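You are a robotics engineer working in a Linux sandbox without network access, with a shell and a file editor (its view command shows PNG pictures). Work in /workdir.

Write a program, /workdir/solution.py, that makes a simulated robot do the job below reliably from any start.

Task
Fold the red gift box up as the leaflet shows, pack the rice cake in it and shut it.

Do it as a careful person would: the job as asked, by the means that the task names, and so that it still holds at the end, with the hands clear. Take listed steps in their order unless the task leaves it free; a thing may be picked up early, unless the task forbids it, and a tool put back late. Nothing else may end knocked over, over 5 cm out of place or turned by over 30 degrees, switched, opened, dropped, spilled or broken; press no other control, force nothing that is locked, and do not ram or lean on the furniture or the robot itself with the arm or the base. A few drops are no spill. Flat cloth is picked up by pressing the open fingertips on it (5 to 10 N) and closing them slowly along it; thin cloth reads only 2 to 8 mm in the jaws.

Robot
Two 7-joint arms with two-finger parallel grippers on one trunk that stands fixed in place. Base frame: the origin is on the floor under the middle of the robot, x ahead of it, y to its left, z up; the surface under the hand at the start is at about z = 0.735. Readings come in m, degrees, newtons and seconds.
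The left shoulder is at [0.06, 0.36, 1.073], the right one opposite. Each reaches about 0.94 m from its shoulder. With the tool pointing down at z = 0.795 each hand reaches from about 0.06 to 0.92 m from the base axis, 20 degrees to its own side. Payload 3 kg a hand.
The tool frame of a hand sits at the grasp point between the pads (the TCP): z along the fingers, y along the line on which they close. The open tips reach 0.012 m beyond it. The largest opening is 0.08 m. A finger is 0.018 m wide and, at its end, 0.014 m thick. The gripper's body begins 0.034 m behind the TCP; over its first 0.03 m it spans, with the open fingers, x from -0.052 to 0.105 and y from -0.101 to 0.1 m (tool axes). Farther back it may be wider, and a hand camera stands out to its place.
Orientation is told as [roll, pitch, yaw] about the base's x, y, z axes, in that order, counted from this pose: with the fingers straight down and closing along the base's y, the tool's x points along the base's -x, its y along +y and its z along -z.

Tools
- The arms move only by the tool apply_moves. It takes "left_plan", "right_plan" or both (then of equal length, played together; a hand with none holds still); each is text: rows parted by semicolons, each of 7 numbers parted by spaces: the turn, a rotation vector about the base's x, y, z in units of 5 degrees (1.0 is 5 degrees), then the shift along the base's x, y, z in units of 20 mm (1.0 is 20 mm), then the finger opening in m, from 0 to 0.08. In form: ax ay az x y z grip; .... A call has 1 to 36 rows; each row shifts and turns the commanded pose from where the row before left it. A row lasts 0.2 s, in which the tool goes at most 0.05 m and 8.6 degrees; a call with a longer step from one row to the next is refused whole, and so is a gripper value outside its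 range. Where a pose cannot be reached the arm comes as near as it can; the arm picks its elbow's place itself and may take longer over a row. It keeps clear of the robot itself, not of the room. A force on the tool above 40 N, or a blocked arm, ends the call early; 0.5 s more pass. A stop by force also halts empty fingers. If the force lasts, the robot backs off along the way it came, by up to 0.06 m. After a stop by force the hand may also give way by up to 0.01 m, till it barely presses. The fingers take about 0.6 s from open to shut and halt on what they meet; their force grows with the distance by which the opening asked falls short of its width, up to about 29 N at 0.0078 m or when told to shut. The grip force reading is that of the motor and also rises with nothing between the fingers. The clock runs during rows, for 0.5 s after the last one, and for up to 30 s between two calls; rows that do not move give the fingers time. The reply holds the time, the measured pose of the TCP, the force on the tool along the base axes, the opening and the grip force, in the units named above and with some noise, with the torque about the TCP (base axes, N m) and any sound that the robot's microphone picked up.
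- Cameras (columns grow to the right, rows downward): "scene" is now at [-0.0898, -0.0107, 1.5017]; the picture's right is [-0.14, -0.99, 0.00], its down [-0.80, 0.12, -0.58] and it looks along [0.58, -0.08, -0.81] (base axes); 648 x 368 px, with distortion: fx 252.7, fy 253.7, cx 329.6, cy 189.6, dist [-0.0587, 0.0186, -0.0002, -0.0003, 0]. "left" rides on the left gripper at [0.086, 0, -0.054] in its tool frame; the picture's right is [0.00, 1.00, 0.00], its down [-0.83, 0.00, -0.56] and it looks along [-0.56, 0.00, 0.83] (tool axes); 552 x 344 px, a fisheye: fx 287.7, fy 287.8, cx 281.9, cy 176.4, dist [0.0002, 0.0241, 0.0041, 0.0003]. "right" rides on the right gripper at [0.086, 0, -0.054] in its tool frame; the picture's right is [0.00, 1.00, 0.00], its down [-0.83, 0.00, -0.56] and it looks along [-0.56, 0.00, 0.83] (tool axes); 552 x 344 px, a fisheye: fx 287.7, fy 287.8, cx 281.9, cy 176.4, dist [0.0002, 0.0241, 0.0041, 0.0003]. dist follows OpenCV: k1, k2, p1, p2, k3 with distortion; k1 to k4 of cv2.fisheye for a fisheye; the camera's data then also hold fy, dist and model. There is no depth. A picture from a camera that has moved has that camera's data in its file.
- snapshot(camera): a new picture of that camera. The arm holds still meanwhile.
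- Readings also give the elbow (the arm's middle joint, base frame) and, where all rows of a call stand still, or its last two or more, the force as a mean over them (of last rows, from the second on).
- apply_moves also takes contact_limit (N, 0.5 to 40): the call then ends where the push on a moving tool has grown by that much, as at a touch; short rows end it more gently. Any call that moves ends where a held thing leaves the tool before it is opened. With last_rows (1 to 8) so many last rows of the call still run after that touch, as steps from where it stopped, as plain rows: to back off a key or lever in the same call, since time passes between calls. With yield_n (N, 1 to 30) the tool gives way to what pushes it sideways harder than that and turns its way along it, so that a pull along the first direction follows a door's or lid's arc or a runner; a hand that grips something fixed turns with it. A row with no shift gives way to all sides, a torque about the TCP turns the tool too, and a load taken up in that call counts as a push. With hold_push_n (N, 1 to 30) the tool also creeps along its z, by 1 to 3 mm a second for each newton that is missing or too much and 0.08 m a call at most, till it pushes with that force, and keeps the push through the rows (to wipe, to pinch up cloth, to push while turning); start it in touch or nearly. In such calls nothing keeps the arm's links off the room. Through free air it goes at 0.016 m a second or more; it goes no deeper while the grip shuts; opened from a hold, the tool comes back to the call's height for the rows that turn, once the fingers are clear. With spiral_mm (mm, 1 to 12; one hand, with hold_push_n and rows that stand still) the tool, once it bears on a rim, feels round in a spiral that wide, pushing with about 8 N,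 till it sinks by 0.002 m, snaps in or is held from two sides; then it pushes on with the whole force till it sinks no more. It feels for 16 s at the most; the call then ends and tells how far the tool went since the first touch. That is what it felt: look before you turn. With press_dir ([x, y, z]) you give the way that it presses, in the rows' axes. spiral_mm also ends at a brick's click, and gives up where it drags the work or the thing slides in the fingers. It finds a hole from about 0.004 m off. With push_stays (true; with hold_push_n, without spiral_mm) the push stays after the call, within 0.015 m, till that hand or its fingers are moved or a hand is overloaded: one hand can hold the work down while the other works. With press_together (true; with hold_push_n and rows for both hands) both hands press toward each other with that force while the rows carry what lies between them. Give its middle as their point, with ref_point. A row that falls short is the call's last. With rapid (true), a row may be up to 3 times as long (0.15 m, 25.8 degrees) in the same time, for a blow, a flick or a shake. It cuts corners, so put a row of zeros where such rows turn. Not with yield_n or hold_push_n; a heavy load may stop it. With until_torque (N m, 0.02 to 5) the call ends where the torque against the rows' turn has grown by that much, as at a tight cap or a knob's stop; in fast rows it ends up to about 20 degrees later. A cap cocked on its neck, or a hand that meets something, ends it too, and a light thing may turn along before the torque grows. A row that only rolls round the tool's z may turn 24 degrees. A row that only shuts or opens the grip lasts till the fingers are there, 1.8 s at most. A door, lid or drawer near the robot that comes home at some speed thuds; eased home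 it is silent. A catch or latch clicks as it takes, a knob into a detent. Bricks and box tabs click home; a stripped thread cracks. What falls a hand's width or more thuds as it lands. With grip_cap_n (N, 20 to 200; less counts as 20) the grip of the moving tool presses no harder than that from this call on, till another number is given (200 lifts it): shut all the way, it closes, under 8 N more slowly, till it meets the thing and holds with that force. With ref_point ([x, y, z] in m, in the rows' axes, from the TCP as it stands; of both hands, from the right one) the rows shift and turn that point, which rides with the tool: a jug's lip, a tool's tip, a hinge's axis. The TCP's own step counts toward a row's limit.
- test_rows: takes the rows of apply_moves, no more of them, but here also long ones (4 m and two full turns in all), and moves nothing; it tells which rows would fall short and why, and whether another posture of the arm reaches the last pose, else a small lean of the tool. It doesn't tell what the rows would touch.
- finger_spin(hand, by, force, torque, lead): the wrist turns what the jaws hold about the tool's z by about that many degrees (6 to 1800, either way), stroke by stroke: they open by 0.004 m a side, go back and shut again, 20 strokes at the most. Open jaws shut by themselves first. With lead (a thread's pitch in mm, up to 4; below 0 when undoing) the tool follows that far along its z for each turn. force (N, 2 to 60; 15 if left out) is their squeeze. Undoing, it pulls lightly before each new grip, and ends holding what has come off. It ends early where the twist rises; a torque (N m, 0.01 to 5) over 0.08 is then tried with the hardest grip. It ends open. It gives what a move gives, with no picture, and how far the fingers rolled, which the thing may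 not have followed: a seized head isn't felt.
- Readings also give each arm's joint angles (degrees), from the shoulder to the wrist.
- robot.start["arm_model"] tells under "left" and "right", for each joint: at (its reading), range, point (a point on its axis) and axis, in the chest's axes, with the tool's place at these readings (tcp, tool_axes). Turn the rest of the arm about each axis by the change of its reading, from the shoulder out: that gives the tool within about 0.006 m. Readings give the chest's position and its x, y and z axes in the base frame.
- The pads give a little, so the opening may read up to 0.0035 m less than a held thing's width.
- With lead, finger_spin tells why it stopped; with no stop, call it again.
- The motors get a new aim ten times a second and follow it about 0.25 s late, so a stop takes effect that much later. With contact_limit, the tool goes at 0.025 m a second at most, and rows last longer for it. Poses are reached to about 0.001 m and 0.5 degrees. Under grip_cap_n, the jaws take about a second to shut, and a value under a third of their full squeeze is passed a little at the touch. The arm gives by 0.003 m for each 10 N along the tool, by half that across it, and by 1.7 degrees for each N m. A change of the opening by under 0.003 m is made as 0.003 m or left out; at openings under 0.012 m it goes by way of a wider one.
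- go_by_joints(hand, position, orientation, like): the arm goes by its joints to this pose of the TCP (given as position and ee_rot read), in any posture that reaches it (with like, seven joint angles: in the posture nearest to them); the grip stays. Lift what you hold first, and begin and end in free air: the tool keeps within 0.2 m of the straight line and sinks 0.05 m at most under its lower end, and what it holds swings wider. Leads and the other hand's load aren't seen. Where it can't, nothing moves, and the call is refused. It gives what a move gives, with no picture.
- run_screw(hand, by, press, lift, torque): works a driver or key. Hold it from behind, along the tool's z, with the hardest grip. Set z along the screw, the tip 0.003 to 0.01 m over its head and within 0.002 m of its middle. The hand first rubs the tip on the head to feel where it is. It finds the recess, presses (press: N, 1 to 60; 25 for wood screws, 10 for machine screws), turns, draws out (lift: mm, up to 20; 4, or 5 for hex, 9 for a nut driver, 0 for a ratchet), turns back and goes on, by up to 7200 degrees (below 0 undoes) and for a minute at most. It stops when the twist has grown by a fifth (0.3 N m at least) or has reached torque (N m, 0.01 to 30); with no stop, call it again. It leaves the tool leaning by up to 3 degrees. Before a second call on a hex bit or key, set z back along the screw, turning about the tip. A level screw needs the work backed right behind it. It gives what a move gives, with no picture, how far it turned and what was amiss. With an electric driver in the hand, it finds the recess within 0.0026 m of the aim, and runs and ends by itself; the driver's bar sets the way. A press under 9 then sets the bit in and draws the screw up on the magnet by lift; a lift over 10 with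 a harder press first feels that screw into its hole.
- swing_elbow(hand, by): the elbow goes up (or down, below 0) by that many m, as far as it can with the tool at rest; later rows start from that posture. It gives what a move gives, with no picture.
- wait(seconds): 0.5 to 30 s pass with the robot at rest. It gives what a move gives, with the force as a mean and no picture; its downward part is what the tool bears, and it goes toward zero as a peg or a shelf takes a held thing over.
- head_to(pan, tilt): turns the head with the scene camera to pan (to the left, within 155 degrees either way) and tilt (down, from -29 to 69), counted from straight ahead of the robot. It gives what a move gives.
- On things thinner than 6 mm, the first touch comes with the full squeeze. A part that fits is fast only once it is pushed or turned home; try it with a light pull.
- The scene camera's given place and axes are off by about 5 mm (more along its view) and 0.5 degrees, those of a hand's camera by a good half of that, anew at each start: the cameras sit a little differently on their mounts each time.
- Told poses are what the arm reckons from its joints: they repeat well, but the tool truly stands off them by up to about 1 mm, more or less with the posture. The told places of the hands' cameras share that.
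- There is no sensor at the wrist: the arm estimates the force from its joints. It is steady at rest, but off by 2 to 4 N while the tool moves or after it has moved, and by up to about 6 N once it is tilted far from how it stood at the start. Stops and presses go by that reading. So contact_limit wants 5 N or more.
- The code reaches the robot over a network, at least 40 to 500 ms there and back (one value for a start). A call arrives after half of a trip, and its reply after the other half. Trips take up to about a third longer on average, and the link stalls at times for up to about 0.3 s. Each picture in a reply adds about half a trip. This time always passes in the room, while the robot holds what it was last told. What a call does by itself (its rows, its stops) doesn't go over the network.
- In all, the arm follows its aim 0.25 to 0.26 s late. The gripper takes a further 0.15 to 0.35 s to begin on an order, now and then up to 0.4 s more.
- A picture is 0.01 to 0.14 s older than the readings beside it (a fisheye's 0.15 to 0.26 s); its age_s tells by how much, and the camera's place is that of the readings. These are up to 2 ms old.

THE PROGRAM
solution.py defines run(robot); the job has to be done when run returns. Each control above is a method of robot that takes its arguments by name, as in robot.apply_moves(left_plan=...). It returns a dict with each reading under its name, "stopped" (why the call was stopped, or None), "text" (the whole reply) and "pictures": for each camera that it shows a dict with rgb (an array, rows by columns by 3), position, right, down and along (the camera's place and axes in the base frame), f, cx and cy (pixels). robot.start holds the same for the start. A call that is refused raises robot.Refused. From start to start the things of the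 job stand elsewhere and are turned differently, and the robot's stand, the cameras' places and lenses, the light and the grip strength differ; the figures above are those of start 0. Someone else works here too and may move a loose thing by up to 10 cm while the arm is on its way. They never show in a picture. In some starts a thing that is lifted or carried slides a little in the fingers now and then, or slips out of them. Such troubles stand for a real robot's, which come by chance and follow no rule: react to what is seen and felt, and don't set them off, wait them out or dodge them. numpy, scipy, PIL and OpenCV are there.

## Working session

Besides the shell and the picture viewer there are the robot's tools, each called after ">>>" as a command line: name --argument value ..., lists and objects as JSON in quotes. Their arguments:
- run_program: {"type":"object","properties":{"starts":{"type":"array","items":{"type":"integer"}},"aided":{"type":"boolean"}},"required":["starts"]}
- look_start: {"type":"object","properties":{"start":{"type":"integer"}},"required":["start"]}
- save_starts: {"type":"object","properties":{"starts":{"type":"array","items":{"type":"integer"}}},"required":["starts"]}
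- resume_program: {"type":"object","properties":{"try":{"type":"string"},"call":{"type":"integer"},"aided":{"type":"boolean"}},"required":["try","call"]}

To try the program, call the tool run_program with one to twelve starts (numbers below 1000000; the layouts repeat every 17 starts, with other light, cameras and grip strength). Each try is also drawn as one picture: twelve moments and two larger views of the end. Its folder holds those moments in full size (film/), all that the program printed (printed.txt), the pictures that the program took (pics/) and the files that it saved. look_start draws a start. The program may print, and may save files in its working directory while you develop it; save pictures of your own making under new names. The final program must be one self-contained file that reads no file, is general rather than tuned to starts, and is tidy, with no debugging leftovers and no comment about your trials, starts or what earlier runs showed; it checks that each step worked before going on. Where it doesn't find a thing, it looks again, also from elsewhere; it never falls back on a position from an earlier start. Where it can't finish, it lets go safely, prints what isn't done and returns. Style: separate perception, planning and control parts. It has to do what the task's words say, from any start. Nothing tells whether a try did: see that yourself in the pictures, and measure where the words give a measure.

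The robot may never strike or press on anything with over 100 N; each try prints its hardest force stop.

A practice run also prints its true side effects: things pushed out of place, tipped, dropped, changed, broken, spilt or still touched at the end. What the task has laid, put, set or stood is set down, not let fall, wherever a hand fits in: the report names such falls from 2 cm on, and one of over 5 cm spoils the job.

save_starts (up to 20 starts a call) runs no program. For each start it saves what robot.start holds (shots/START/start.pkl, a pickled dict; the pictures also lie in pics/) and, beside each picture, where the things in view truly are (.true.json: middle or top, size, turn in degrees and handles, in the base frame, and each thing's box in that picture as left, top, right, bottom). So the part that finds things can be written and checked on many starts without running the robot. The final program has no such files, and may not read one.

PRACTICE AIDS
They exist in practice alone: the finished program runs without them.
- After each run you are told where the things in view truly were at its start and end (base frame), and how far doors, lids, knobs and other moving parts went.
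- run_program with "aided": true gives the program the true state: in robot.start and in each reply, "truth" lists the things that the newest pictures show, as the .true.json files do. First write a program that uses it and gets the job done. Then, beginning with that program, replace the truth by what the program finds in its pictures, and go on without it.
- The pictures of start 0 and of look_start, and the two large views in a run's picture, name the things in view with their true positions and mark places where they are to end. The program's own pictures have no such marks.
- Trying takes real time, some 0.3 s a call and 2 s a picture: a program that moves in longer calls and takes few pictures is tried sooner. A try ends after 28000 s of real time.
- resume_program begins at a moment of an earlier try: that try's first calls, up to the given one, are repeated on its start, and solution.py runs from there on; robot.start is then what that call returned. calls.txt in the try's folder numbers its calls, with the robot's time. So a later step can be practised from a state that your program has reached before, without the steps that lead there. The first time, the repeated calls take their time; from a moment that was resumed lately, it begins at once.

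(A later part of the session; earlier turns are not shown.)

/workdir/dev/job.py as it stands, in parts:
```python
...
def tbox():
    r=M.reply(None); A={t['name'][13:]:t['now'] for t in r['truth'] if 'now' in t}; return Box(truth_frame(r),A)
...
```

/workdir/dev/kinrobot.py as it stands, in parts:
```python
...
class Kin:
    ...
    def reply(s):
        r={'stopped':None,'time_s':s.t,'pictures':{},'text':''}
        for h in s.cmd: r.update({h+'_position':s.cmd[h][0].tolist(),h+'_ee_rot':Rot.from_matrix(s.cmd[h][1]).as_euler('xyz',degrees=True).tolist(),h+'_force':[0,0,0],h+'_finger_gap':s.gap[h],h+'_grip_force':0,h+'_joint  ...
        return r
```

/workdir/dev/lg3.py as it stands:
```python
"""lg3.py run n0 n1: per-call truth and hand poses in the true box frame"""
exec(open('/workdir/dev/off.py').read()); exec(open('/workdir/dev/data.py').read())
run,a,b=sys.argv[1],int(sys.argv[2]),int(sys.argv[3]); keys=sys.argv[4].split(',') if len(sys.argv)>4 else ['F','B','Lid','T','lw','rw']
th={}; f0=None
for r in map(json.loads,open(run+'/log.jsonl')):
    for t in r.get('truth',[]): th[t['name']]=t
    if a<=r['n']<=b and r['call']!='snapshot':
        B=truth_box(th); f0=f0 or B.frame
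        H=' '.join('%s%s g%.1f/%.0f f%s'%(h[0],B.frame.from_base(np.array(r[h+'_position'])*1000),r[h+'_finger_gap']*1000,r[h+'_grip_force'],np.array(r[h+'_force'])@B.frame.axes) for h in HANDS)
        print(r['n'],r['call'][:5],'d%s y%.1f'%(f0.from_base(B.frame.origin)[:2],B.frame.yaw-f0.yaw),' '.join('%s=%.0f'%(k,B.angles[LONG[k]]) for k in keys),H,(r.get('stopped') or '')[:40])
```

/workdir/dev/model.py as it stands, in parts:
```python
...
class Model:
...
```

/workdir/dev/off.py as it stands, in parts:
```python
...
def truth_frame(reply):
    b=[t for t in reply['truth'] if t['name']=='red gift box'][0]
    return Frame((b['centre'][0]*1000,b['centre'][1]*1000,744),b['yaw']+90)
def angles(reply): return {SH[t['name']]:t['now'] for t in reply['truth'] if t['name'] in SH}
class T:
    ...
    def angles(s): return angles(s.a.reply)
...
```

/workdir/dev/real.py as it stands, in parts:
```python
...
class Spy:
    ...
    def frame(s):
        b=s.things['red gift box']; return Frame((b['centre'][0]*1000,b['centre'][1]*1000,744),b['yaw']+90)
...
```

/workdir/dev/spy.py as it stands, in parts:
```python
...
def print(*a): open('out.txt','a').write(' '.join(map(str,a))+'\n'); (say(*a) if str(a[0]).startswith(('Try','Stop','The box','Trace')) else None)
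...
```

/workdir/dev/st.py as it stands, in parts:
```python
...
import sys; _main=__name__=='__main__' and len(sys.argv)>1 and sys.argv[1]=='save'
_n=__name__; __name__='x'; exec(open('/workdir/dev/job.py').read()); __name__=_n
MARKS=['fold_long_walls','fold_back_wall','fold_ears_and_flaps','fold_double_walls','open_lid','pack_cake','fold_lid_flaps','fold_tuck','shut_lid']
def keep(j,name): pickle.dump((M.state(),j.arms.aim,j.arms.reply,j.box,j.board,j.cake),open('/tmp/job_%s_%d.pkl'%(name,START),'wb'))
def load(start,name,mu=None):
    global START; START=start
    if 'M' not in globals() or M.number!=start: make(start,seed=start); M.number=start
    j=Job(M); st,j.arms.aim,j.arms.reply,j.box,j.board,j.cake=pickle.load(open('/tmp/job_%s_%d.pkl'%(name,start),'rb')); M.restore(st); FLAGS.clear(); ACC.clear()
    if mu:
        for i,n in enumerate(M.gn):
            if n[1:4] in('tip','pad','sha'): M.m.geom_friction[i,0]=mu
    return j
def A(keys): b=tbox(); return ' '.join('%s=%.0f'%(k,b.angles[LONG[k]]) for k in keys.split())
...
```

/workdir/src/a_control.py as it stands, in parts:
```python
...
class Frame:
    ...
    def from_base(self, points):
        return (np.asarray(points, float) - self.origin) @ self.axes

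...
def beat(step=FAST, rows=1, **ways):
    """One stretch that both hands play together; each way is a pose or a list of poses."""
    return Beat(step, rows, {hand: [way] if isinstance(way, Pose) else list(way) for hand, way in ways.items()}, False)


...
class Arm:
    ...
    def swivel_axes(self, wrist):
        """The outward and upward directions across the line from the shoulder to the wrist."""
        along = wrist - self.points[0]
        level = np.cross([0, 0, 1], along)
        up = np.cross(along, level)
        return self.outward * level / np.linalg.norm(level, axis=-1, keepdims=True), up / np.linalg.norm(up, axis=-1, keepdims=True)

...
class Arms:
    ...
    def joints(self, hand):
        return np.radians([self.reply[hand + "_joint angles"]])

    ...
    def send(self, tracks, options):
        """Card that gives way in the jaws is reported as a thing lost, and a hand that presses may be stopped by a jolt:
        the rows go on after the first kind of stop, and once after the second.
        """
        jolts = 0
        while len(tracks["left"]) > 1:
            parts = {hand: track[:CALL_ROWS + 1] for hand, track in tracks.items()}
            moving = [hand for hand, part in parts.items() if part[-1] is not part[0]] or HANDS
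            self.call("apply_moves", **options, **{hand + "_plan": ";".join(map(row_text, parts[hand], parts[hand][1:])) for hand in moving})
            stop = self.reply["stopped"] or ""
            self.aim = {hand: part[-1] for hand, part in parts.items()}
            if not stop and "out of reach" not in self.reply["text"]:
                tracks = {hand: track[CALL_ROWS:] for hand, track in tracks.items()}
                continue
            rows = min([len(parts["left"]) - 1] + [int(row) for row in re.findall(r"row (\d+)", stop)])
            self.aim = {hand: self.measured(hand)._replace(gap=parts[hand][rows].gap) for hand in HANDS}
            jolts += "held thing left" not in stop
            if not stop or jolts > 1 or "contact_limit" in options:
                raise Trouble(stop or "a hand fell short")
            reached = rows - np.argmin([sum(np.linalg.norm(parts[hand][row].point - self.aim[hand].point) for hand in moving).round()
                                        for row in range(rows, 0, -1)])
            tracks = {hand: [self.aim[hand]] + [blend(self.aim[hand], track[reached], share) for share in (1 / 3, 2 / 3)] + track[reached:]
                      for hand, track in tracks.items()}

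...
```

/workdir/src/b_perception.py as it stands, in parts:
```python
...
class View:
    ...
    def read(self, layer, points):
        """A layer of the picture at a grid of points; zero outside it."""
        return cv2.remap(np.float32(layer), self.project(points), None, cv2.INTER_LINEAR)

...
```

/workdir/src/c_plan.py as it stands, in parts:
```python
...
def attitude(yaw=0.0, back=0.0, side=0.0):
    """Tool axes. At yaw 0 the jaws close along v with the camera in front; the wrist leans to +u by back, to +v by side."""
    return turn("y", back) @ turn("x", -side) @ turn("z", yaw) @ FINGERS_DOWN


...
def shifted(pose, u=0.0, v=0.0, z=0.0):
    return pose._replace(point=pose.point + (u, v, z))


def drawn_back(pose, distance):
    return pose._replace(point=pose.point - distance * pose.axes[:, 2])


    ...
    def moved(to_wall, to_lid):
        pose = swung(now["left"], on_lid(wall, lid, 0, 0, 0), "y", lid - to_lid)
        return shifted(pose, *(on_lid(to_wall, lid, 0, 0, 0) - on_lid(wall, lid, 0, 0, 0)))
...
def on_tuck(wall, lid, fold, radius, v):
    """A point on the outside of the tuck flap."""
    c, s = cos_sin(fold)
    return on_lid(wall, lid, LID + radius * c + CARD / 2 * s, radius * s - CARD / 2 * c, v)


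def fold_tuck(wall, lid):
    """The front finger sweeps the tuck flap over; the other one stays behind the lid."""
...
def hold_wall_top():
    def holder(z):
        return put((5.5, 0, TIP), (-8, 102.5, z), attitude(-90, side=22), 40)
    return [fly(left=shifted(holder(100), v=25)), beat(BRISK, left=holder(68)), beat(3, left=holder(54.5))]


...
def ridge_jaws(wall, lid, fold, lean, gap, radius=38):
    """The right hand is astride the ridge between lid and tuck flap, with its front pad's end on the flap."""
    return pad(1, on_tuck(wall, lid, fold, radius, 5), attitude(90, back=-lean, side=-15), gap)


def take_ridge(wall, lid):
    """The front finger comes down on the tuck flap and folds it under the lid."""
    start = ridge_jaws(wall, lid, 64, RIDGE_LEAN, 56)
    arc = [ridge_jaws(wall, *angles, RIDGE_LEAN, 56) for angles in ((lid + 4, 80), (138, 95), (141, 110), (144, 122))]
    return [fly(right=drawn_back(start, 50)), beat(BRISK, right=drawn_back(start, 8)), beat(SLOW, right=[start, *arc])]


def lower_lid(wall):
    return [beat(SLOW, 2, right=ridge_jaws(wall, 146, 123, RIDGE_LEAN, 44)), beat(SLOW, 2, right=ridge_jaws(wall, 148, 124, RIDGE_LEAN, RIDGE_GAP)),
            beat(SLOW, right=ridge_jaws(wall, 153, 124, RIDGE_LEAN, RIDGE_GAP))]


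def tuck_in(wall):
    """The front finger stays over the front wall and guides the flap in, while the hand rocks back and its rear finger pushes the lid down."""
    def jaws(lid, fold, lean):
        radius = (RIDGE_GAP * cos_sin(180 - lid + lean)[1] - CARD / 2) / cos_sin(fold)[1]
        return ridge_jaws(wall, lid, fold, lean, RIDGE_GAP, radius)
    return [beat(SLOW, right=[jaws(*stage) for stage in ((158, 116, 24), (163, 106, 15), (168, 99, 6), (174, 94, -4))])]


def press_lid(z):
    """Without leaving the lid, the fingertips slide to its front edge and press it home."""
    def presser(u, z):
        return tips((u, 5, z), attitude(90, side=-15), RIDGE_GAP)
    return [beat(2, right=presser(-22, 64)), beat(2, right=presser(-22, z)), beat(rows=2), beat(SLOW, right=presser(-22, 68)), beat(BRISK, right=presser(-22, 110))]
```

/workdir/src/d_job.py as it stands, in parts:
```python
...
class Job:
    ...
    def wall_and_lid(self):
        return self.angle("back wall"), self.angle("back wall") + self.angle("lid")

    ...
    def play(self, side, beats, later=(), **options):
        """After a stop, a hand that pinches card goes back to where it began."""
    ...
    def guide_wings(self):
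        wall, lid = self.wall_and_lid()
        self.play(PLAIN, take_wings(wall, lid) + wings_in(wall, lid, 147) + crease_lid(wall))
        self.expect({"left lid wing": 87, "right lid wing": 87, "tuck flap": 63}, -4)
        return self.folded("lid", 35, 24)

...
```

```bash
cd /workdir; python3 - <<'EOF'
s=open('dev/st.py').read()
s=s.replace("_n=__name__; __name__='x'; exec(open('/workdir/dev/job.py').read()); __name__=_n","exec(open('/workdir/dev/job.py').read().split(\"if __name__\")[0])")
open('dev/st.py','w').write(s)
EOF
export OMP_NUM_THREADS=1 OPENBLAS_NUM_THREADS=1; (python3 dev/st.py save 10 -v > /tmp/s10.txt 2>&1 &) ; python3 dev/st.py save 6 2>&1 | tail -3; sleep 12; tail -24 /tmp/s10.txt | cut -c1-220; sed -n 30,41p dev/model.py; sed -n 137,200p dev/model.py
```

```text
The box is folded, packed and shut.
6 F=86 B=87 Lid=88 T=89 []
swing_lid~ t=138 d[-7.  0.] y-0.1 | B=77 Lid=10 rbe=71 ro=41 | Lid/Rtip+=30 Lid/Rtip-=30
      look: off [-2.  0.] -0 Lid=10(4)
bar_side~ t=148 d[14.  0.] y-2.1 | F=83 B=85 Lid=4 lfe=90 lbe=90 lo=91 lt=86 li=4 rfe=75 rbe=77 ro=36 | F/Lshank+=9 F/Ltip+=6 Lbody/li=8 Lbody/lt=9 Lid/Rtip+=34 Lid/Rtip-=31 Rtip-/rw=6
let_go_lid~ t=149 d[ 1. -0.] y0.2 | B=80 rfe=77 rbe=73 ro=39 | Lbody/li=8 Lbody/lt=9 Lid/Rtip+=34 Lid/Rtip-=26
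park t=154 d[ 1. -0.] y0.2 | B=78 rbe=72 ro=41 | Lbody/li=10 Lbody/lt=13
      look: off [ 1. -1.] -2 B=78(85) rfe=77(71) ro=41(18)
roll_side t=165 d[2. 0.] y0.1 | lt=92 rfe=89 rbe=88 ro=88 rt=88 ri=53 | Lbody/li=17 Lbody/lt=20 Rshank+/ri=114 Rtip+/ri=67
seat_side t=166 d[ 0. -0.] y-0.1 | rt=81 ri=83 | Lbody/li=18 Lbody/lt=20 Rtip-/ro=7
squeeze_side t=168 d[0. 0.] y-0.0 | ro=90 rt=90 ri=91 | Lbody/li=18 Lbody/lt=20 Rtip+/ri=13 Rtip-/ro=10
press_side+squeeze_side+squeeze_side t=171 d[0. 0.] y0.0 | F=85 B=80 lt=83 li=10 | Lbody/li=17 Lbody/lt=28 Rtip+/ri=32 Rtip-/ro=34 TROUBLE stopped in row 2: force on the tool passed its limit (left hand)
Trying to fold the right double wall: stopped in row 2: force on the tool passed its limit (left hand).
      look: off [2. 0.] 0 li=10(4) rfe=89(77) rbe=89(72) ro=89(41) rt=90(7) ri=91(1)
roll_side t=181 d[ 14. -11.] y4.2 | B=85 lfe=83 lbe=83 lo=58 lt=45 li=4 | Lbody/li=9 Lbody/lo=48 Rbody/rt=33 Rtip+/rfe=61 Rtip+/ri=56 Rtip-/ro=50 TROUBLE stopped in row 2: force on the tool passed its limit (left hand)
Trying to fold the right double wall: stopped in row 2: force on the tool passed its limit (left hand).
draw_back t=182 d[-35. -10.] y3.9 | lfe=86 lbe=86 lo=73 | Lbody/lo=7 Rtip-/ro=7
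      look: off [-20. -24.] 8 B=85(80) lo=73(87) lt=46(83) li=5(10)
roll_side t=185 d[ -34. -142.] y24.3 | lfe=79 lbe=80 lo=41 | Rtip+/ri=35 Rtip-/ro=32 TROUBLE stopped in row 4: force on the tool passed its limit (right hand)
Trying to fold the right double wall: stopped in row 4: force on the tool passed its limit (right hand).
      look: off [ -33. -142.] 24 lfe=79(86) lbe=80(86) lo=41(73)
Stopped: could not fold the right double wall. Not done: inner walls, opening the lid, packing the rice cake, lid wings and tuck flap, shutting the lid.
 t=187 d[-10.  -6.] y-15.1 |  | Rtip+/ri=32 Rtip-/ro=32
draw_back t=188 d[ 27. -11.] y-6.1 |  | 
draw_back t=189 d[ 0. -0.] y0.1 |  | 
10 F=86 B=86 Lid=3 T=-0 ['press_side+squeeze_side+squeeze_side: TROUBLE stopped in row 2: force on the tool passed its limit (left hand)', 'roll_side: TROUBLE stopped in row 2: force on the tool passed its limit (left ha
def cyl(r,z0,z1,n=12): return [(r*np.cos(a),r*np.sin(a),z) for a in np.arange(n)*2*np.pi/n for z in (z0,z1)]
def boxv(x,y,z): return [(a,b,c) for a in x for b in y for c in z]
HAND={'body':boxv((-17,17),(-97,97),(-34,))+boxv((-20,20),(-101,101),(-39,))+boxv((-21,21),(-97,97),(-95,))+cyl(32,-93,-107),
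      'black':boxv((-52,-28),(-17,17),(-48,-88)),
      'cam':[(96+a*0.83-c*0.56*0,b,-60+c) for a,b,c in boxv((-12,12),(-11,11),(-13,15))],
      'stalk':boxv((25,),(-4.5,4.5),(-86,-95))+boxv((88,),(-4.5,4.5),(-60,-69)),
      'l7':cyl(44,-107,-250)}
def finger(s):
    tip=[(x,y*s,z) for x,z in [(-9,-6),(9,-6),(-9,8.5),(9,8.5),(-8,11),(8,11),(-5.5,12.2),(5.5,12.2)] for y in (1.2,14 if z<9 else 13)]
    sh=boxv((-9,9),(7*s,14*s),(-3.5,))+boxv((-10.5,10.5),(11*s,24.5*s),(-21,))+boxv((-10.5,10.5),(11*s,25.5*s),(-34,))
    return {'tip':tip,'shank':sh,'pad':boxv((-8.5,8.5),(0,6*s),(-6,11.6))}
class Refused(Exception): pass
    def pose(s,h):
        b=s.d.body(h); return b.xpos-s.off[h],b.xmat.reshape(3,3).copy()
    def capsules(s,h):
        p,R,P,A=s.arm[h].fk(s.q[h]); w=P[4]; top=p-R[:,2]*0.207
        return [(P[0],P[2],.07),(P[2],P[3],.07),(P[3],P[3]+(w-P[3])*.45,.065),(P[3]+(w-P[3])*.45+A[5]*.05,w+A[5]*.07,.045),(w-A[5]*.0,w+A[5]*.08,.052),(w,top,.052),(top-R[:,2]*.01,p-R[:,2]*.14,.046)]
    def track(s):
        for h in s.cmd:
            if not s.use_arms: continue
            a=s.arm[h]; p,R=s.cmd[h]; q=s.q[h]
            q,e=a.ik(p,R@R0,q,30); s.q[h]=q
            if e>1e-3: s.log['!reach'+h[0]]=max(s.log.get('!reach'+h[0],0),e*1000)
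            mg=np.degrees(np.minimum(q-a.rng[:,0],a.rng[:,1]-q))
            if mg.min()<3: s.log['!q%d%s'%(mg.argmin()+1,h[0])]=1
        G=[[s.m.geom(c+k).id for k in ['body','black','cam','l7','shank+','shank-']] for c in 'LR']
        if np.linalg.norm(s.cmd['left'][0]-s.cmd['right'][0])<0.45:
            dist,i,j=min((mujoco.mj_geomDistance(s.m,s.d,i,j,0.03,None),i,j) for i in G[0] for j in G[1])
            if dist<0.012 and dist!=0: k='!'+s.gn[i]+'/'+s.gn[j]; s.log[k]=min(s.log.get(k,99),dist*1000)
        if s.use_arms:
            t=np.linspace(0,1,7)[:,None]; S=[]
            for h in s.cmd:
                C=s.capsules(h); S.append((np.vstack([a+(b-a)*t for a,b,r in C]),np.repeat([r for a,b,r in C],7)))
            dist=(np.linalg.norm(S[0][0][:,None]-S[1][0][None],axis=2)-S[0][1][:,None]-S[1][1][None]).min()
            if dist<0.015: s.log['!arms']=min(s.log.get('!arms',99),dist*1000)
            B=Rot.from_euler('z',s.yaw,degrees=True).as_matrix()
            for h,(pts,r) in zip('lr',S):
                L=(pts-s.O)@B; e=np.clip((L[:,0]-.267)*.585+L[:,2]*.811,0,.327)
                dd=np.sqrt((L[:,0]-.267-e*.585)**2+(L[:,2]-e*.811)**2+np.clip(np.abs(L[:,1])-.21,0,None)**2)-r
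                if dd.min()<0.012: s.log['!leaf'+h]=min(s.log.get('!leaf'+h,99),dd.min()*1000)
    def apply_moves(s,left_plan=None,right_plan=None,contact_limit=None,**kw):
        s.log={}; s.heard=[]; rows={h:[np.array(r.split(),float) for r in p.split(';')] for h,p in (('left',left_plan),('right',right_plan)) if p}
        n=len(next(iter(rows.values()))); assert n<=36 and all(len(r)==n for r in rows.values()); stop=None; k3=3 if kw.get('rapid') else 1
        for h in rows:
            for r in rows[h]:
                if np.linalg.norm(r[:3])*5>8.6*k3 or np.linalg.norm(r[3:6])*20>50*k3 or not 0<=r[6]<=0.08: raise Refused('step too long %s'%r)
        for k in range(n):
            path={}; T=0.2
            for h in rows:
                r=rows[h][k]; i=0 if h=='left' else 7; p,R=s.cmd[h]
                s.cmd[h]=(p+r[3:6]*.02,Rot.from_rotvec(r[:3]*5,degrees=True).as_matrix()@R)
                if s.noise: w=min(1,np.linalg.norm(r[3:6])*20/60); s.off[h]=s.off[h]*np.sqrt(1-w)+np.sqrt(w)*s.rng.normal(0,s.noise/1000,3)
                path[h]=(s.d.ctrl[i:i+6].copy(),s.coords(h,*s.cmd[h],s.d.ctrl[i:i+6]),r[6])
                if contact_limit: T=max(T,np.linalg.norm(r[3:6])*.02/.025)
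            if all(np.abs(rows[h][k][:6]).max()<1e-6 for h in rows): T=max([T]+[abs(rows[h][k][6]-s.gap[h])/.13+.1 for h in rows])
            stop=s.advance(T,path,contact_limit)
            if stop:
                stop='stopped in row %d: %s'%(k+1,stop)
                for h in rows:
                    i=0 if h=='left' else 7; s.cmd[h]=s.pose(h); s.d.ctrl[i:i+6]=s.coords(h,*s.cmd[h],s.d.ctrl[i:i+6])
                break
            s.track()
            if s.film: s.frames.append(s.shapes())
        s.advance(0.3); s.d.time+=0.5
        return s.reply(stop)
    film=False
    def go_by_joints(s,hand,position,orientation,like):
        s.log={}; a=s.arm[hand]; q0=s.q[hand]; i=0 if hand=='left' else 7
        q1,e=a.ik(np.array(position),Rot.from_euler('xyz',orientation,degrees=True).as_matrix()@R0,np.radians(like))
        if e>1e-3: raise Refused('no posture')
        for w in np.linspace(0,1,13)[1:]:
            q=q0+w*(q1-q0); p,R,_,_=a.fk(q); s.cmd[hand]=(p,R@R0); s.q[hand]=q
            s.advance(0.2,{hand:(s.d.ctrl[i:i+6].copy(),s.coords(hand,*s.cmd[hand],s.d.ctrl[i:i+6]),s.gap[hand])}); s.track()
        s.advance(0.3); s.d.time+=0.6; s.log['HOP'+hand[0]]=1
        return s.reply(None)
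    def swing_elbow(s,hand,by):
```

```bash
cd /workdir; awk '/bar_side/{p=1} /clamp_side/{p=0} p' runs/036_start12/out.txt | cut -c1-200; grep -h "squeeze_side" runs/036_start{2,4,6,9,11,13}/out.txt | cut -c1-170 | grep -v "^[0-9]* squeeze_side~\? .*g9.[45]/[234][0-9]"
```

```text
83 bar_side~ t=145 d[13. -2.] y-2 t0 | F=88 B=89 Lid=-3 lfe=90 lbe=90 lo=90 lt=90 ro=14 | l[-1.  7. 15.] g0.0/29 r[ 3. -3.  4.] g3.0/40 
84 let_go_lid~ t=147 d[13. -3.] y-2 t0 |  | l[-1.  4. 14.] g0.0/29 r[1. 1. 1.] g39.9/0 
85 park t=152 d[13. -3.] y-2 t0 | B=86 | l[-1.  2. 14.] g0.0/29 r[-0. -1.  0.] g39.9/0 
    look 88 1.8s guess[2. 3. 2.] got[ 0. -2. -0.]  
90 roll_side t=164 d[2. 1.] y1 t0 | F=85 B=83 rfe=74 ro=28 rt=22 | l[-2.  1. 13.] g0.0/29 r[ 1.  0. -0.] g47.5/0 
91 seat_side t=166 d[2. 1.] y1 t0 | rfe=77 | l[-2.  1. 13.] g0.0/30 r[ 0.  1. -1.] g23.6/0 
92 squeeze_side t=167 d[2. 1.] y1 t0 | rfe=87 ro=26 | l[-2.  1. 14.] g0.0/29 r[-0.  0.  0.] g7.2/0 
93 leave_side t=171 d[2. 1.] y1 t0 | rfe=74 | l[-1.  2. 14.] g0.0/29 r[-1.  2. -1.] g40.3/0 
    look 96 2.4s guess[-2. -1. -1.] got[ 1. -1.  0.]  
Trying to fold the right double wall: it has not worked yet.
98 roll_side t=184 d[0. 1.] y-0 t0 | rfe=89 rbe=89 ro=88 rt=92 ri=51 | l[-2. -1. 14.] g0.0/30 r[-0.  1.  2.] g48.6/1 
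99 seat_side t=186 d[-1.  0.] y-0 t0 | ri=72 | l[-1. -3. 13.] g0.0/29 r[-0.  7. -1.] g24.3/3 
100 squeeze_side t=187 d[ 0. -2.] y-0 t0 | lo=88 ro=90 rt=70 ri=110 | l[ 0. -2. 13.] g0.0/30 r[-0. -4.  3.] g9.1/11 
101 press_side+squeeze_side t=190 d[ 0. -2.] y-0 t0 | F=88 B=88 lt=93 rt=85 ri=95 | l[ 1. -1. 13.] g0.0/30 r[-3. -7. 20.] g9.5/11 heard: click
102 squeeze_side t=192 d[0. 0.] y-0 t0 | rt=91 ri=90 | l[-1. -1. 14.] g0.0/29 r[-0. -4. -1.] g9.5/40 
103 leave_side t=196 d[0. 0.] y-0 t0 |  | l[-0. -1. 14.] g0.0/29 r[-0. -1.  0.] g40.3/0 
    look 106 0.3s guess[-0. -0.  0.] got[ 0. -1. -0.]  
107 take_lid~ t=204 d[-0.  1.] y0 t0 |  | l[ 1. -1. 14.] g0.0/29 r[-1. -1. -0.] g3.0/40 
108 lift_bar~ t=206 d[-0. -0.] y0 t0 | lfe=83 lbe=83 lo=47 lt=54 | l[ 0. -2. -1.] g0.0/29 r[ 1. -0. -0.] g3.0/39 
109 set_gap~ t=207 d[-0.  1.] y0 t0 |  | l[ 0. -1. -1.] g0.0/29 r[ 0. -1. -0.] g30.0/0 
    look 112 1.1s guess[ 0. -1. -0.] got[ 0. -1.  0.]  
113 retake_lid~ t=210 d[-0.  1.] y-0 t2 |  | l[ 0. -1. -0.] g0.0/29 r[-1.  0.  1.] g3.0/40 
114 roll_side~ t=218 d[3. 1.] y-0 t0 | lfe=89 lbe=89 lo=88 lt=98 li=42 | l[-1. -4.  3.] g48.3/0 r[-1.  2.  1.] g3.0/40 
115 seat_side~ t=220 d[3. 4.] y-1 t1 | li=63 | l[-1. -6.  2.] g23.9/2 r[-2.  4.  2.] g3.0/40 
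116 squeeze_side~ t=221 d[4. 0.] y-0 t0 | lt=70 li=110 | l[-2. -0.  3.] g9.1/13 r[ 1. -2.  0.] g3.0/40 
117 press_side+squeeze_side~ t=224 d[4. 0.] y-0 t0 | lt=81 li=99 | l[-4.  2. 18.] g9.5/13 r[ 1. -3.  0.] g3.0/40 heard: click
118 squeeze_side~ t=226 d[2. 0.] y-0 t2 | lt=88 li=92 | l[-1. -0. -0.] g9.5/40 r[-0. -2.  2.] g3.0/40 
119 let_go_lid~ t=228 d[ 3. -1.] y-0 t1 |  | l[-0. -2. -0.] g9.5/40 r[-1.  0. -2.] g39.9/0 
120 leave_side~ t=232 d[ 2. -1.] y-0 t0 |  | l[ 2. -1.  1.] g40.3/0 r[-0.  1.  1.] g39.9/0 
    look 123 0.7s guess[-2.  1.  0.] got[ 2. -2.  0.]  
95 squeeze_side t=204 d[1. 0.] y-0 t0 | lbe=92 rt=70 ri=110 | l[ 0.  1. 15.] g0.0/32 r[-0. -3.  4.] g9.1/27 
96 press_side+squeeze_side t=207 d[1. 0.] y-0 t0 | B=87 lbe=89 rt=85 ri=95 | l[ 1.  1. 14.] g0.0/32 r[-2. -6. 21.] g9.6/17 heard: click
111 squeeze_side~ t=243 d[ 3. -0.] y-0 t0 | lt=71 li=109 | l[-0.  2.  3.] g9.4/15 r[ 1. -2.  3.] g2.9/41 
112 press_side+squeeze_side~ t=246 d[ 3. -0.] y-0 t0 | lt=82 li=98 | l[ 1.  5. 19.] g9.6/15 r[ 1. -2.  3.] g2.9/41 heard: click
97 squeeze_side t=196 d[ 1. -2.] y-0 t0 | lo=87 lt=93 rt=71 ri=109 | l[ 1.  2. 12.] g0.0/33 r[-2. -5.  3.] g9.2/28 
98 press_side+squeeze_side t=199 d[ 1. -2.] y-0 t0 | F=87 B=87 rt=86 ri=94 | l[ 2.  2. 12.] g0.0/33 r[-1. -7. 20.] g9.5/13 heard: click
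113 squeeze_side~ t=233 d[ 4. -0.] y0 t0 | lt=70 li=110 | l[2. 1. 5.] g9.2/19 r[ 1. -3. -2.] g2.7/43 
114 press_side+squeeze_side~ t=235 d[ 4. -0.] y0 t0 | Lid=-3 lt=82 li=98 | l[-3.  7. 23.] g9.5/21 r[ 1. -4. -2.] g2.7/43 heard: click
92 squeeze_side t=164 d[-0. -3.] y1 t0 | rt=71 ri=109 | l[ 1.  1. 18.] g0.0/24 r[-3. -7.  6.] g9.6/8 
93 press_side+squeeze_side t=166 d[-0. -2.] y1 t0 | F=87 B=88 rt=85 ri=95 | l[ 2.  0. 18.] g0.0/25 r[-0. -7. 20.] g9.6/9 heard: click
94 squeeze_side t=169 d[-1. -1.] y1 t0 | rt=89 ri=92 | l[ 1.  1. 18.] g0.0/24 r[-0. -7.  1.] g9.6/31 
108 squeeze_side~ t=198 d[4. 1.] y-1 t0 | lt=72 li=108 | l[-1.  2.  6.] g9.4/14 r[ 1. -1.  1.] g2.9/31 
109 press_side+squeeze_side~ t=200 d[4. 1.] y-1 t0 | Lid=-3 lt=81 li=99 | l[-1.  2. 18.] g9.6/14 r[ 1. -2.  1.] g2.9/31 heard: click
93 squeeze_side t=176 d[ 2. -3.] y1 t0 | rt=71 ri=109 | l[-1.  0. 14.] g0.0/23 r[ 1. -6.  7.] g9.2/14 
94 press_side+squeeze_side t=179 d[ 2. -2.] y1 t0 | rt=82 ri=98 | l[-1. -0. 14.] g0.0/23 r[-2. -9. 20.] g9.5/14 heard: click
109 squeeze_side~ t=211 d[2. 0.] y-0 t0 | lt=72 li=108 | l[-2. -1.  2.] g9.2/18 r[1. 1. 2.] g3.0/29 
110 press_side+squeeze_side~ t=214 d[2. 0.] y-0 t0 | lt=84 li=97 | l[-2.  2. 14.] g9.5/11 r[0. 1. 2.] g3.0/29 heard: click
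93 squeeze_side t=202 d[ 1. -1.] y-0 t0 | lbe=96 rt=71 ri=109 | l[-0.  1. 17.] g0.0/27 r[ 2. -2.  3.] g9.2/11 
94 press_side+squeeze_side t=204 d[ 1. -1.] y-0 t0 | B=87 lbe=90 rt=85 ri=96 | l[ 0.  1. 16.] g0.0/27 r[-0. -4. 19.] g9.6/11 heard: click
109 squeeze_side~ t=243 d[ 1. -0.] y-0 t0 | lt=72 li=108 | l[-0. -2.  5.] g9.2/10 r[2. 3. 0.] g2.8/35 
110 press_side+squeeze_side~ t=245 d[ 2. -0.] y-0 t0 | lt=83 li=98 | l[-1. -2. 20.] g9.6/11 r[2. 2. 0.] g2.8/35 heard: click
92 squeeze_side t=172 d[1. 0.] y0 t0 | lbe=94 rt=71 ri=109 | l[-2. -0. 14.] g0.0/30 r[-3. -2.  6.] g9.3/9 
93 press_side+squeeze_side t=174 d[1. 0.] y0 t0 | B=88 lbe=90 rt=90 ri=90 | l[-2. -0. 14.] g0.0/31 r[-5. -4. 21.] g9.5/10 heard: click
108 squeeze_side~ t=207 d[-1. -0.] y0 t0 | lt=72 li=108 | l[-1. -3.  1.] g9.3/25 r[-0.  6. -2.] g2.9/39 
109 press_side+squeeze_side~ t=209 d[-1. -1.] y0 t0 | lt=76 li=104 | l[-6.  6. 24.] g9.3/25 r[-0.  5. -2.] g2.9/39 
```

```bash
cd /workdir; cat > dev/t1.py <<'EOF'
exec(open('/workdir/dev/st.py').read())
j=load(6,'shut_lid'); j.guide_wings(); keep(j,'tuck')
def trial(plan,e,mu,show=False):
    j=load(6,'tuck',mu); j.box=j.box._replace(frame=j.box.frame.moved(*e)); wall,lid=j.wall_and_lid()
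    j.play(MIRRORED,hold_wall_top()); b0=tbox(); tr=[]; t0=M.track
    def tk(): t0(); b=tbox(); tr.append((b.angles['back wall']+b.angles['lid'],b.angles['tuck flap'],b.angles['back wall']))
    M.track=tk
    try: j.play(MIRRORED,plan(wall,lid)); err=''
    except Trouble as x: err='STOP'
    del M.track
    tr=np.array(tr); end=np.array([on_tuck(w,l,t,51.3,0) for l,t,w in tr]); k=np.argmax(end[:,0]>-45)
    if show: print(tr[10:,:2].T)
    return 'L0=%.0f clear %.0f (L%.0f) %s d%s %s'%(tr[0,0],end[k-1:k+1,2].min()-60.4,tr[k,0],A('Lid T'),b0.frame.from_base(tbox().frame.origin)[:2],err)
def sweep(plan,errs=((0,0),(3,0),(-3,0),(0,0,2),(0,0,-2))):
    for mu in (0.7,1.5): print('mu',mu,' | '.join(trial(plan,e,mu) for e in errs),flush=True)
if __name__=='__main__':
  old=lambda wall,lid: take_ridge(wall, lid) + lower_lid(wall) + tuck_in(wall) + press_lid(59)
  print(trial(old,(0,0),1,True)); sweep(old)
  def take_ridge2(wall,lid,r=42):
    start = ridge_jaws(wall, lid, 62, RIDGE_LEAN, 56, r)
    arc = [ridge_jaws(wall, *angles, RIDGE_LEAN, 56, r_) for *angles,r_ in ((lid+1, 80,r), (135, 95,r), (139, 110,r-1), (144, 122,38))]
    return [fly(right=drawn_back(start, 50)), beat(BRISK, right=drawn_back(start, 8)), beat(SLOW, right=[start, *arc])]
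  for r in (38,43):
    new=lambda wall,lid: take_ridge2(wall, 130,r) + lower_lid(wall) + tuck_in(wall) + press_lid(59)
    print(trial(new,(0,0),1,True)); sweep(new)
EOF
export OMP_NUM_THREADS=1 OPENBLAS_NUM_THREADS=1; time python3 dev/t1.py
```

```text
[[133. 133. 133. 133. 133. 132. 132. 132. 132. 132. 132. 132. 133. 134. 135. 136. 136. 135. 135. 135. 136. 137. 138. 138. 138. 140. 147. 151. 154. 157. 158. 157. 157. 160. 163. 168. 169. 171. 172.
  173. 174. 176. 177. 178. 179. 179. 178. 176. 175. 175.]
 [ 64.  64.  64.  64.  64.  64.  64.  64.  64.  64.  68.  72.  76.  78.  81.  83.  87.  91.  95.  99. 103. 107. 111. 115. 119. 116. 127. 125. 124. 123. 122. 121. 117. 111. 102.  98.  97.  95.  92.
   90.  88.  87.  86.  85.  84.  84.  85.  86.  87.  87.]]
L0=133 clear 22 (L135) Lid=90 T=87 d[-1.  2.] 
mu 0.7 L0=133 clear 22 (L135) Lid=93 T=85 d[-0.  2.]  | L0=133 clear 20 (L136) Lid=90 T=88 d[1. 2.]  | L0=134 clear 21 (L136) Lid=93 T=85 d[-0.  2.]  | L0=140 clear 14 (L139) Lid=92 T=87 d[1. 2.]  | L0=133 clear 21 (L136) Lid=95 T=83 d[-1.  3.] 
mu 1.5 L0=136 clear 17 (L137) Lid=89 T=89 d[-1.  2.]  | L0=136 clear 14 (L139) Lid=86 T=90 d[2. 2.]  | L0=135 clear 20 (L136) Lid=89 T=88 d[-3.  2.]  | L0=141 clear 7 (L142) Lid=90 T=88 d[1. 2.]  | L0=134 clear 20 (L136) Lid=92 T=86 d[-2.  3.] 
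[[133. 133. 133. 133. 133. 132. 132. 132. 132. 132. 132. 132. 132. 132. 133. 134. 135. 136. 137. 138. 139. 140. 142. 143. 145. 145. 146. 149. 152. 155. 158. 159. 158. 158. 161. 166. 171. 172. 173.
  174. 175. 176. 177. 179. 180. 180. 180. 180. 180. 180. 180.]
 [ 64.  64.  64.  64.  64.  64.  64.  64.  64.  64.  64.  64.  67.  71.  74.  78.  82.  85.  89.  93.  97. 102. 106. 109. 113. 116. 113. 122. 120. 119. 118. 117. 116. 111. 102.  98.  93.  95.  93.
   91.  89.  88.  87.  84.  85.  85.  85.  85.  85.  85.  85.]]
L0=133 clear 13 (L140) Lid=93 T=85 d[1. 2.] 
mu 0.7 L0=133 clear 13 (L140) Lid=94 T=85 d[1. 2.]  | L0=133 clear 10 (L141) Lid=94 T=85 d[3. 2.]  | L0=134 clear 11 (L141) Lid=93 T=86 d[0. 2.]  | L0=140 clear 4 (L145) Lid=92 T=87 d[5. 1.]  | L0=133 clear 11 (L141) Lid=95 T=84 d[0. 3.] 
mu 1.5 L0=136 clear 7 (L143) Lid=91 T=87 d[1. 2.]  | L0=136 clear 7 (L143) Lid=92 T=86 d[3. 2.]  | L0=135 clear 10 (L141) Lid=93 T=85 d[-1.  3.]  | L0=141 clear -1 (L148) Lid=92 T=87 d[5. 1.]  | L0=134 clear 10 (L141) Lid=90 T=88 d[0. 3.] 
[[133. 133. 133. 133. 133. 132. 132. 132. 132. 132. 132. 132. 132. 132. 132. 133. 134. 135. 136. 137. 138. 139. 140. 140. 141. 142. 141. 143. 148. 151. 154. 158. 158. 157. 157. 160. 164. 169. 170.
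  172. 173. 174. 175. 176. 177. 178. 179. 179. 178. 176. 176. 176.]
 [ 64.  64.  64.  64.  64.  64.  64.  64.  64.  64.  64.  64.  66.  70.  73.  76.  80.  83.  86.  90.  94.  98. 101. 105. 110. 114. 118. 115. 125. 124. 123. 122. 121. 119. 115. 108.  99.  96.  96.
   95.  92.  90.  88.  87.  86.  85.  84.  84.  85.  87.  87.  87.]]
L0=133 clear 11 (L140) Lid=90 T=88 d[-0.  2.] 
mu 0.7 L0=133 clear 14 (L139) Lid=93 T=85 d[-0.  2.]  | L0=133 clear 11 (L140) Lid=91 T=87 d[1. 2.]  | L0=134 clear 13 (L140) Lid=93 T=85 d[-0.  2.]  | L0=140 clear 7 (L143) Lid=91 T=87 d[1. 2.]  | L0=133 clear 13 (L140) Lid=95 T=83 d[-1.  3.] 
mu 1.5 L0=136 clear 9 (L142) Lid=89 T=89 d[-0.  2.]  | L0=136 clear 8 (L143) Lid=88 T=89 d[2. 2.]  | L0=135 clear 12 (L140) Lid=90 T=87 d[-2.  3.]  | L0=141 clear 2 (L146) Lid=91 T=87 d[2. 1.]  | L0=134 clear 9 (L142) Lid=91 T=87 d[-1.  3.] 
real	1m29.069s
user	1m28.975s
sys	0m0.072s
```

```bash
cd /workdir; cat > dev/t2.py <<'EOF'
exec(open('/workdir/dev/st.py').read())
j=load(6,'fold_tuck'); j.fold_tuck(); keep(j,'side'); print(A('F B Lid T lw'))
def plan(now,u,z,back,gap=28,v=95):
    grip = Pose(np.array([u, v, z]), attitude(back=back), gap)
    return [fly(left=[shifted(now["left"], u=-40, v=110), drawn_back(grip, 110), drawn_back(grip, 50)]), beat(BRISK, left=grip), beat(left=grip._replace(gap=0))]
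def trial(p,e):
    j=load(6,'side'); j.box=j.box._replace(frame=j.box.frame.moved(*e)); b0=tbox(); err=''
    try: j.play(PLAIN,plan(j.now(PLAIN),*p))
    except Trouble: err='STOP'
    return '%s g%.1f %s%s'%(b0.frame.from_base(tbox().frame.origin)[:2],j.arms.gap('left'),','.join('%s=%.0f'%kv for kv in sorted(ACC.items()) if kv[0][0]=='!' or kv[1]>.5 and re.search('L(sha|bod|bla|cam|sta|l7)|Ltip.*(F|core|lw|cake)|(F|core|lw|cake).*Ltip',kv[0])),err)
for p in eval(sys.argv[1]):
    print(p,' | '.join(trial(p,e) for e in ((0,0),(4,0),(-4,0),(0,4),(0,-4),(0,0,-3),(4,-3,-2),(-4,-3,-2))),flush=True)
EOF
export OMP_NUM_THREADS=1 OPENBLAS_NUM_THREADS=1; time python3 dev/t2.py "[(-31,51,-26),(-27,53,-36),(-27,55,-36),(-24,55,-40),(-28,56,-32)]"
```

```text
F=87 B=87 Lid=-2 T=65 lw=71
(-31, 51, -26) [-0. -0.] g8.6  | [-0. -0.] g8.6  | [0. 0.] g28.0 F/Ltip-=42STOP | [-0.  1.] g7.7  | [ 0. -2.] g8.7  | [-0. -0.] g8.6  | [ 0. -2.] g8.6  | [0. 0.] g28.0 F/Ltip-=41STOP
(-27, 53, -36) [-0. -0.] g8.7  | [-0. -0.] g8.6  | [-0. -0.] g7.7  | [-0.  2.] g8.7  | [ 0. -2.] g8.7  | [-0. -0.] g8.6  | [ 0. -2.] g8.7  | [ 0. -1.] g8.7 F/Lshank-=5,F/Ltip-=17
(-27, 55, -36) [-0. -0.] g8.6  | [-0. -0.] g8.6  | [-0. -0.] g8.6  | [-0.  2.] g8.6  | [ 0. -2.] g8.7  | [-0. -0.] g8.7  | [ 0. -2.] g8.7  | [ 0. -2.] g8.0 
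(-24, 55, -40) [-0. -0.] g8.6 !q7l=1 | [-0. -0.] g7.8 !q7l=1 | [-0. -0.] g8.6 !q7l=1 | [-0.  1.] g7.7 !q7l=1 | [ 0. -2.] g8.7 !q7l=1 | [-0. -0.] g8.6 !q7l=1 | [ 0. -2.] g8.7 !q7l=1 | [ 0. -2.] g8.7 !q7l=1
(-28, 56, -32) [-0. -0.] g8.7  | [-0. -0.] g8.7  | [-0. -0.] g8.6  | [-0.  2.] g8.1  | [ 0. -2.] g8.7  | [-0. -0.] g7.5  | [ 0. -2.] g8.7  | [ 0. -2.] g8.3 
real	0m27.209s
user	0m27.095s
sys	0m0.064s
```

```bash
cd /workdir; export OMP_NUM_THREADS=1 OPENBLAS_NUM_THREADS=1; sed -i 's/for e in ((0,0),(4,0).*(-4,-3,-2)))/for e in eval(sys.argv[2]))/' dev/t2.py; time python3 dev/t2.py "[(-31,51,-26),(-27,55,-36),(-26,55,-34),(-25,55,-32),(-24,54,-33)]" "[(-9,0),(-6,0),(5,0),(7,0),(9,0),(12,0)]"
```

```text
F=87 B=87 Lid=-2 T=65 lw=71
(-31, 51, -26) [0. 0.] g28.0 F/Ltip-=44STOP | [0. 0.] g28.0 F/Ltip-=41STOP | [-0. -0.] g8.6  | [-0. -0.] g8.6  | [-0. -0.] g8.6  | [-0. -0.] g8.6 
(-27, 55, -36) [0. 0.] g28.0 !q7l=1,F/Ltip-=39STOP | [-0. -0.] g8.7 F/Lshank-=14 | [-0. -0.] g8.5  | [-0. -0.] g8.5  | [-0. -0.] g8.7  | [-0. -0.] g8.6 
(-26, 55, -34) [-0. -0.] g8.6 F/Lshank-=4,F/Ltip-=35 | [-0. -0.] g7.5  | [-0. -0.] g8.6  | [-0. -0.] g8.3  | [-0. -0.] g7.5  | [-0. -0.] g8.6 
(-25, 55, -32) [-0. -0.] g8.6 F/Lshank-=2 | [-0. -0.] g7.6  | [-0. -0.] g7.8  | [-0. -0.] g8.7  | [-0. -0.] g8.6  | [-0. -0.] g8.3 
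(-24, 54, -33) [-0. -0.] g8.6 F/Lshank-=4 | [-0. -0.] g8.7  | [-0. -0.] g8.6  | [-0. -0.] g8.6  | [-0. -0.] g8.6  | [-0. -0.] g8.6 
real	0m30.037s
user	0m29.918s
sys	0m0.116s
```

```bash
cd /workdir; export OMP_NUM_THREADS=1 OPENBLAS_NUM_THREADS=1; cat > dev/t3.py <<'EOF'
exec(open('/workdir/dev/off.py').read()); import json
for s in range(17):
    M=Model(s); r=M.start; f=truth_frame(M.reply(None)); c=[t for t in M.reply(None)['truth'] if t['name']=='rice cake'][0]
    print(s,f.origin[:2],'%.0f'%f.yaw,'cake',np.array(c['centre'][:2])*1000,f.from_base(np.array(c['centre'])*1000)[:2],'%.0f'%c['yaw'],'shoulder',Arm(r,'right').points[0])
a=Arm(r,'right'); print(np.degrees(a.limits)); print(a.points)
for s in (0,15,7):
  for r in map(json.loads,open('runs/036_start%d/log.jsonl'%s)):
    if 'out of reach' in r['text']: print(s,r['n'],[ (h[0],r[h+'_joint angles'],np.array(r[h+'_position'])*1000) for h in HANDS if h+' hand out' in r['text']])
EOF
python3 dev/t3.py; ls shots | tr '\n' ' '
```

```text
0 [ 386. -192.] 1 cake [488.  82.] [107. 272.] -3 shoulder [  60. -360. 1073.]
1 [425. -85.] -1 cake [563. 229.] [133. 316.] 49 shoulder [  60. -360. 1073.]
2 [370. -21.] 0 cake [546. 253.] [176. 274.] -139 shoulder [  60. -360. 1073.]
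3 [ 409. -230.] 2 cake [550.  29.] [150. 254.] -34 shoulder [  60. -360. 1073.]
4 [ 376. -140.] 4 cake [486. 136.] [129. 268.] -11 shoulder [  60. -360. 1073.]
5 [ 464. -135.] 2 cake [605. 141.] [151. 271.] 11 shoulder [  60. -360. 1073.]
6 [ 434. -140.] -1 cake [545.  95.] [107. 237.] 59 shoulder [  60. -360. 1073.]
7 [ 617. -108.] 47 cake [569. 121.] [135. 191.] 51 shoulder [  60. -360. 1073.]
8 [ 432. -186.] -3 cake [484. 213.] [ 31. 401.] 18 shoulder [  60. -360. 1073.]
9 [ 431. -131.] -1 cake [556. 110.] [121. 243.] 127 shoulder [  60. -360. 1073.]
10 [ 385. -126.] 1 cake [511. 109.] [130. 233.] -166 shoulder [  60. -360. 1073.]
11 [ 421. -139.] 1 cake [598. 118.] [181. 254.] 64 shoulder [  60. -360. 1073.]
12 [ 437. -170.] 2 cake [479. 181.] [ 54. 349.] -2 shoulder [  60. -360. 1073.]
13 [ 420. -109.] 1 cake [524. 124.] [108. 231.] -92 shoulder [  60. -360. 1073.]
14 [383. -75.] 1 cake [549. 181.] [170. 253.] -161 shoulder [  60. -360. 1073.]
15 [ 364. -133.] 2 cake [507. 112.] [151. 240.] 130 shoulder [  60. -360. 1073.]
16 [476. -72.] 3 cake [621. 246.] [161. 310.] -32 shoulder [  60. -360. 1073.]
[[-164.  -99. -164.    6. -164.  -33. -209.]
 [ 164.   99.  164.  174.  164.  179.  119.]]
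[[  60. -360. 1073.]
 [  60. -360. 1073.]
 [ -45. -375. 1371.]
 [  30. -355. 1398.]
 [ 389. -266. 1266.]
 [ 389. -266. 1266.]
 [ 475. -246. 1159.]]
0 37 [('r', [-60.1, 1.4, 54.3, 171.3, -18.6, 0.8, -78.6], array([ 391., -361.,  824.]))]
0 38 [('r', [-60.5, 1.0, 55.0, 171.7, -18.1, 0.1, -78.8], array([ 391., -361.,  825.]))]
15 15 [('r', [-72.1, -5.3, 97.3, 170.9, 48.6, 3.0, -114.9], array([ 370., -303.,  825.]))]
15 20 [('r', [-41.6, -90.8, 88.4, 173.9, 89.3, 89.7, -126.5], array([ 316., -296.,  875.]))]
15 25 [('r', [-41.3, -93.2, 89.0, 173.7, 89.7, 92.3, -125.0], array([ 314., -294.,  874.]))]
7 54 [('l', [7.8, 85.2, 52.0, 26.4, -35.5, 83.5, 73.5], array([772.,  38., 817.]))]
7 63 [('l', [12.0, 81.8, 31.8, 25.5, -15.0, 82.2, 70.3], array([774.,  41., 820.]))]
7 71 [('l', [13.1, 72.0, 19.0, 32.8, -1.4, 83.0, 68.6], array([778.,  49., 878.]))]
7 72 [('l', [13.2, 70.9, 19.0, 29.0, -1.2, 87.5, 68.9], array([781.,  54., 918.]))]
7 75 [('l', [12.8, 69.2, 19.4, 29.4, -1.4, 88.6, 69.2], array([781.,  57., 937.]))]
0 1 10 11 12 13 14 15 16 2 3 4 5 6 7 8 9 
```

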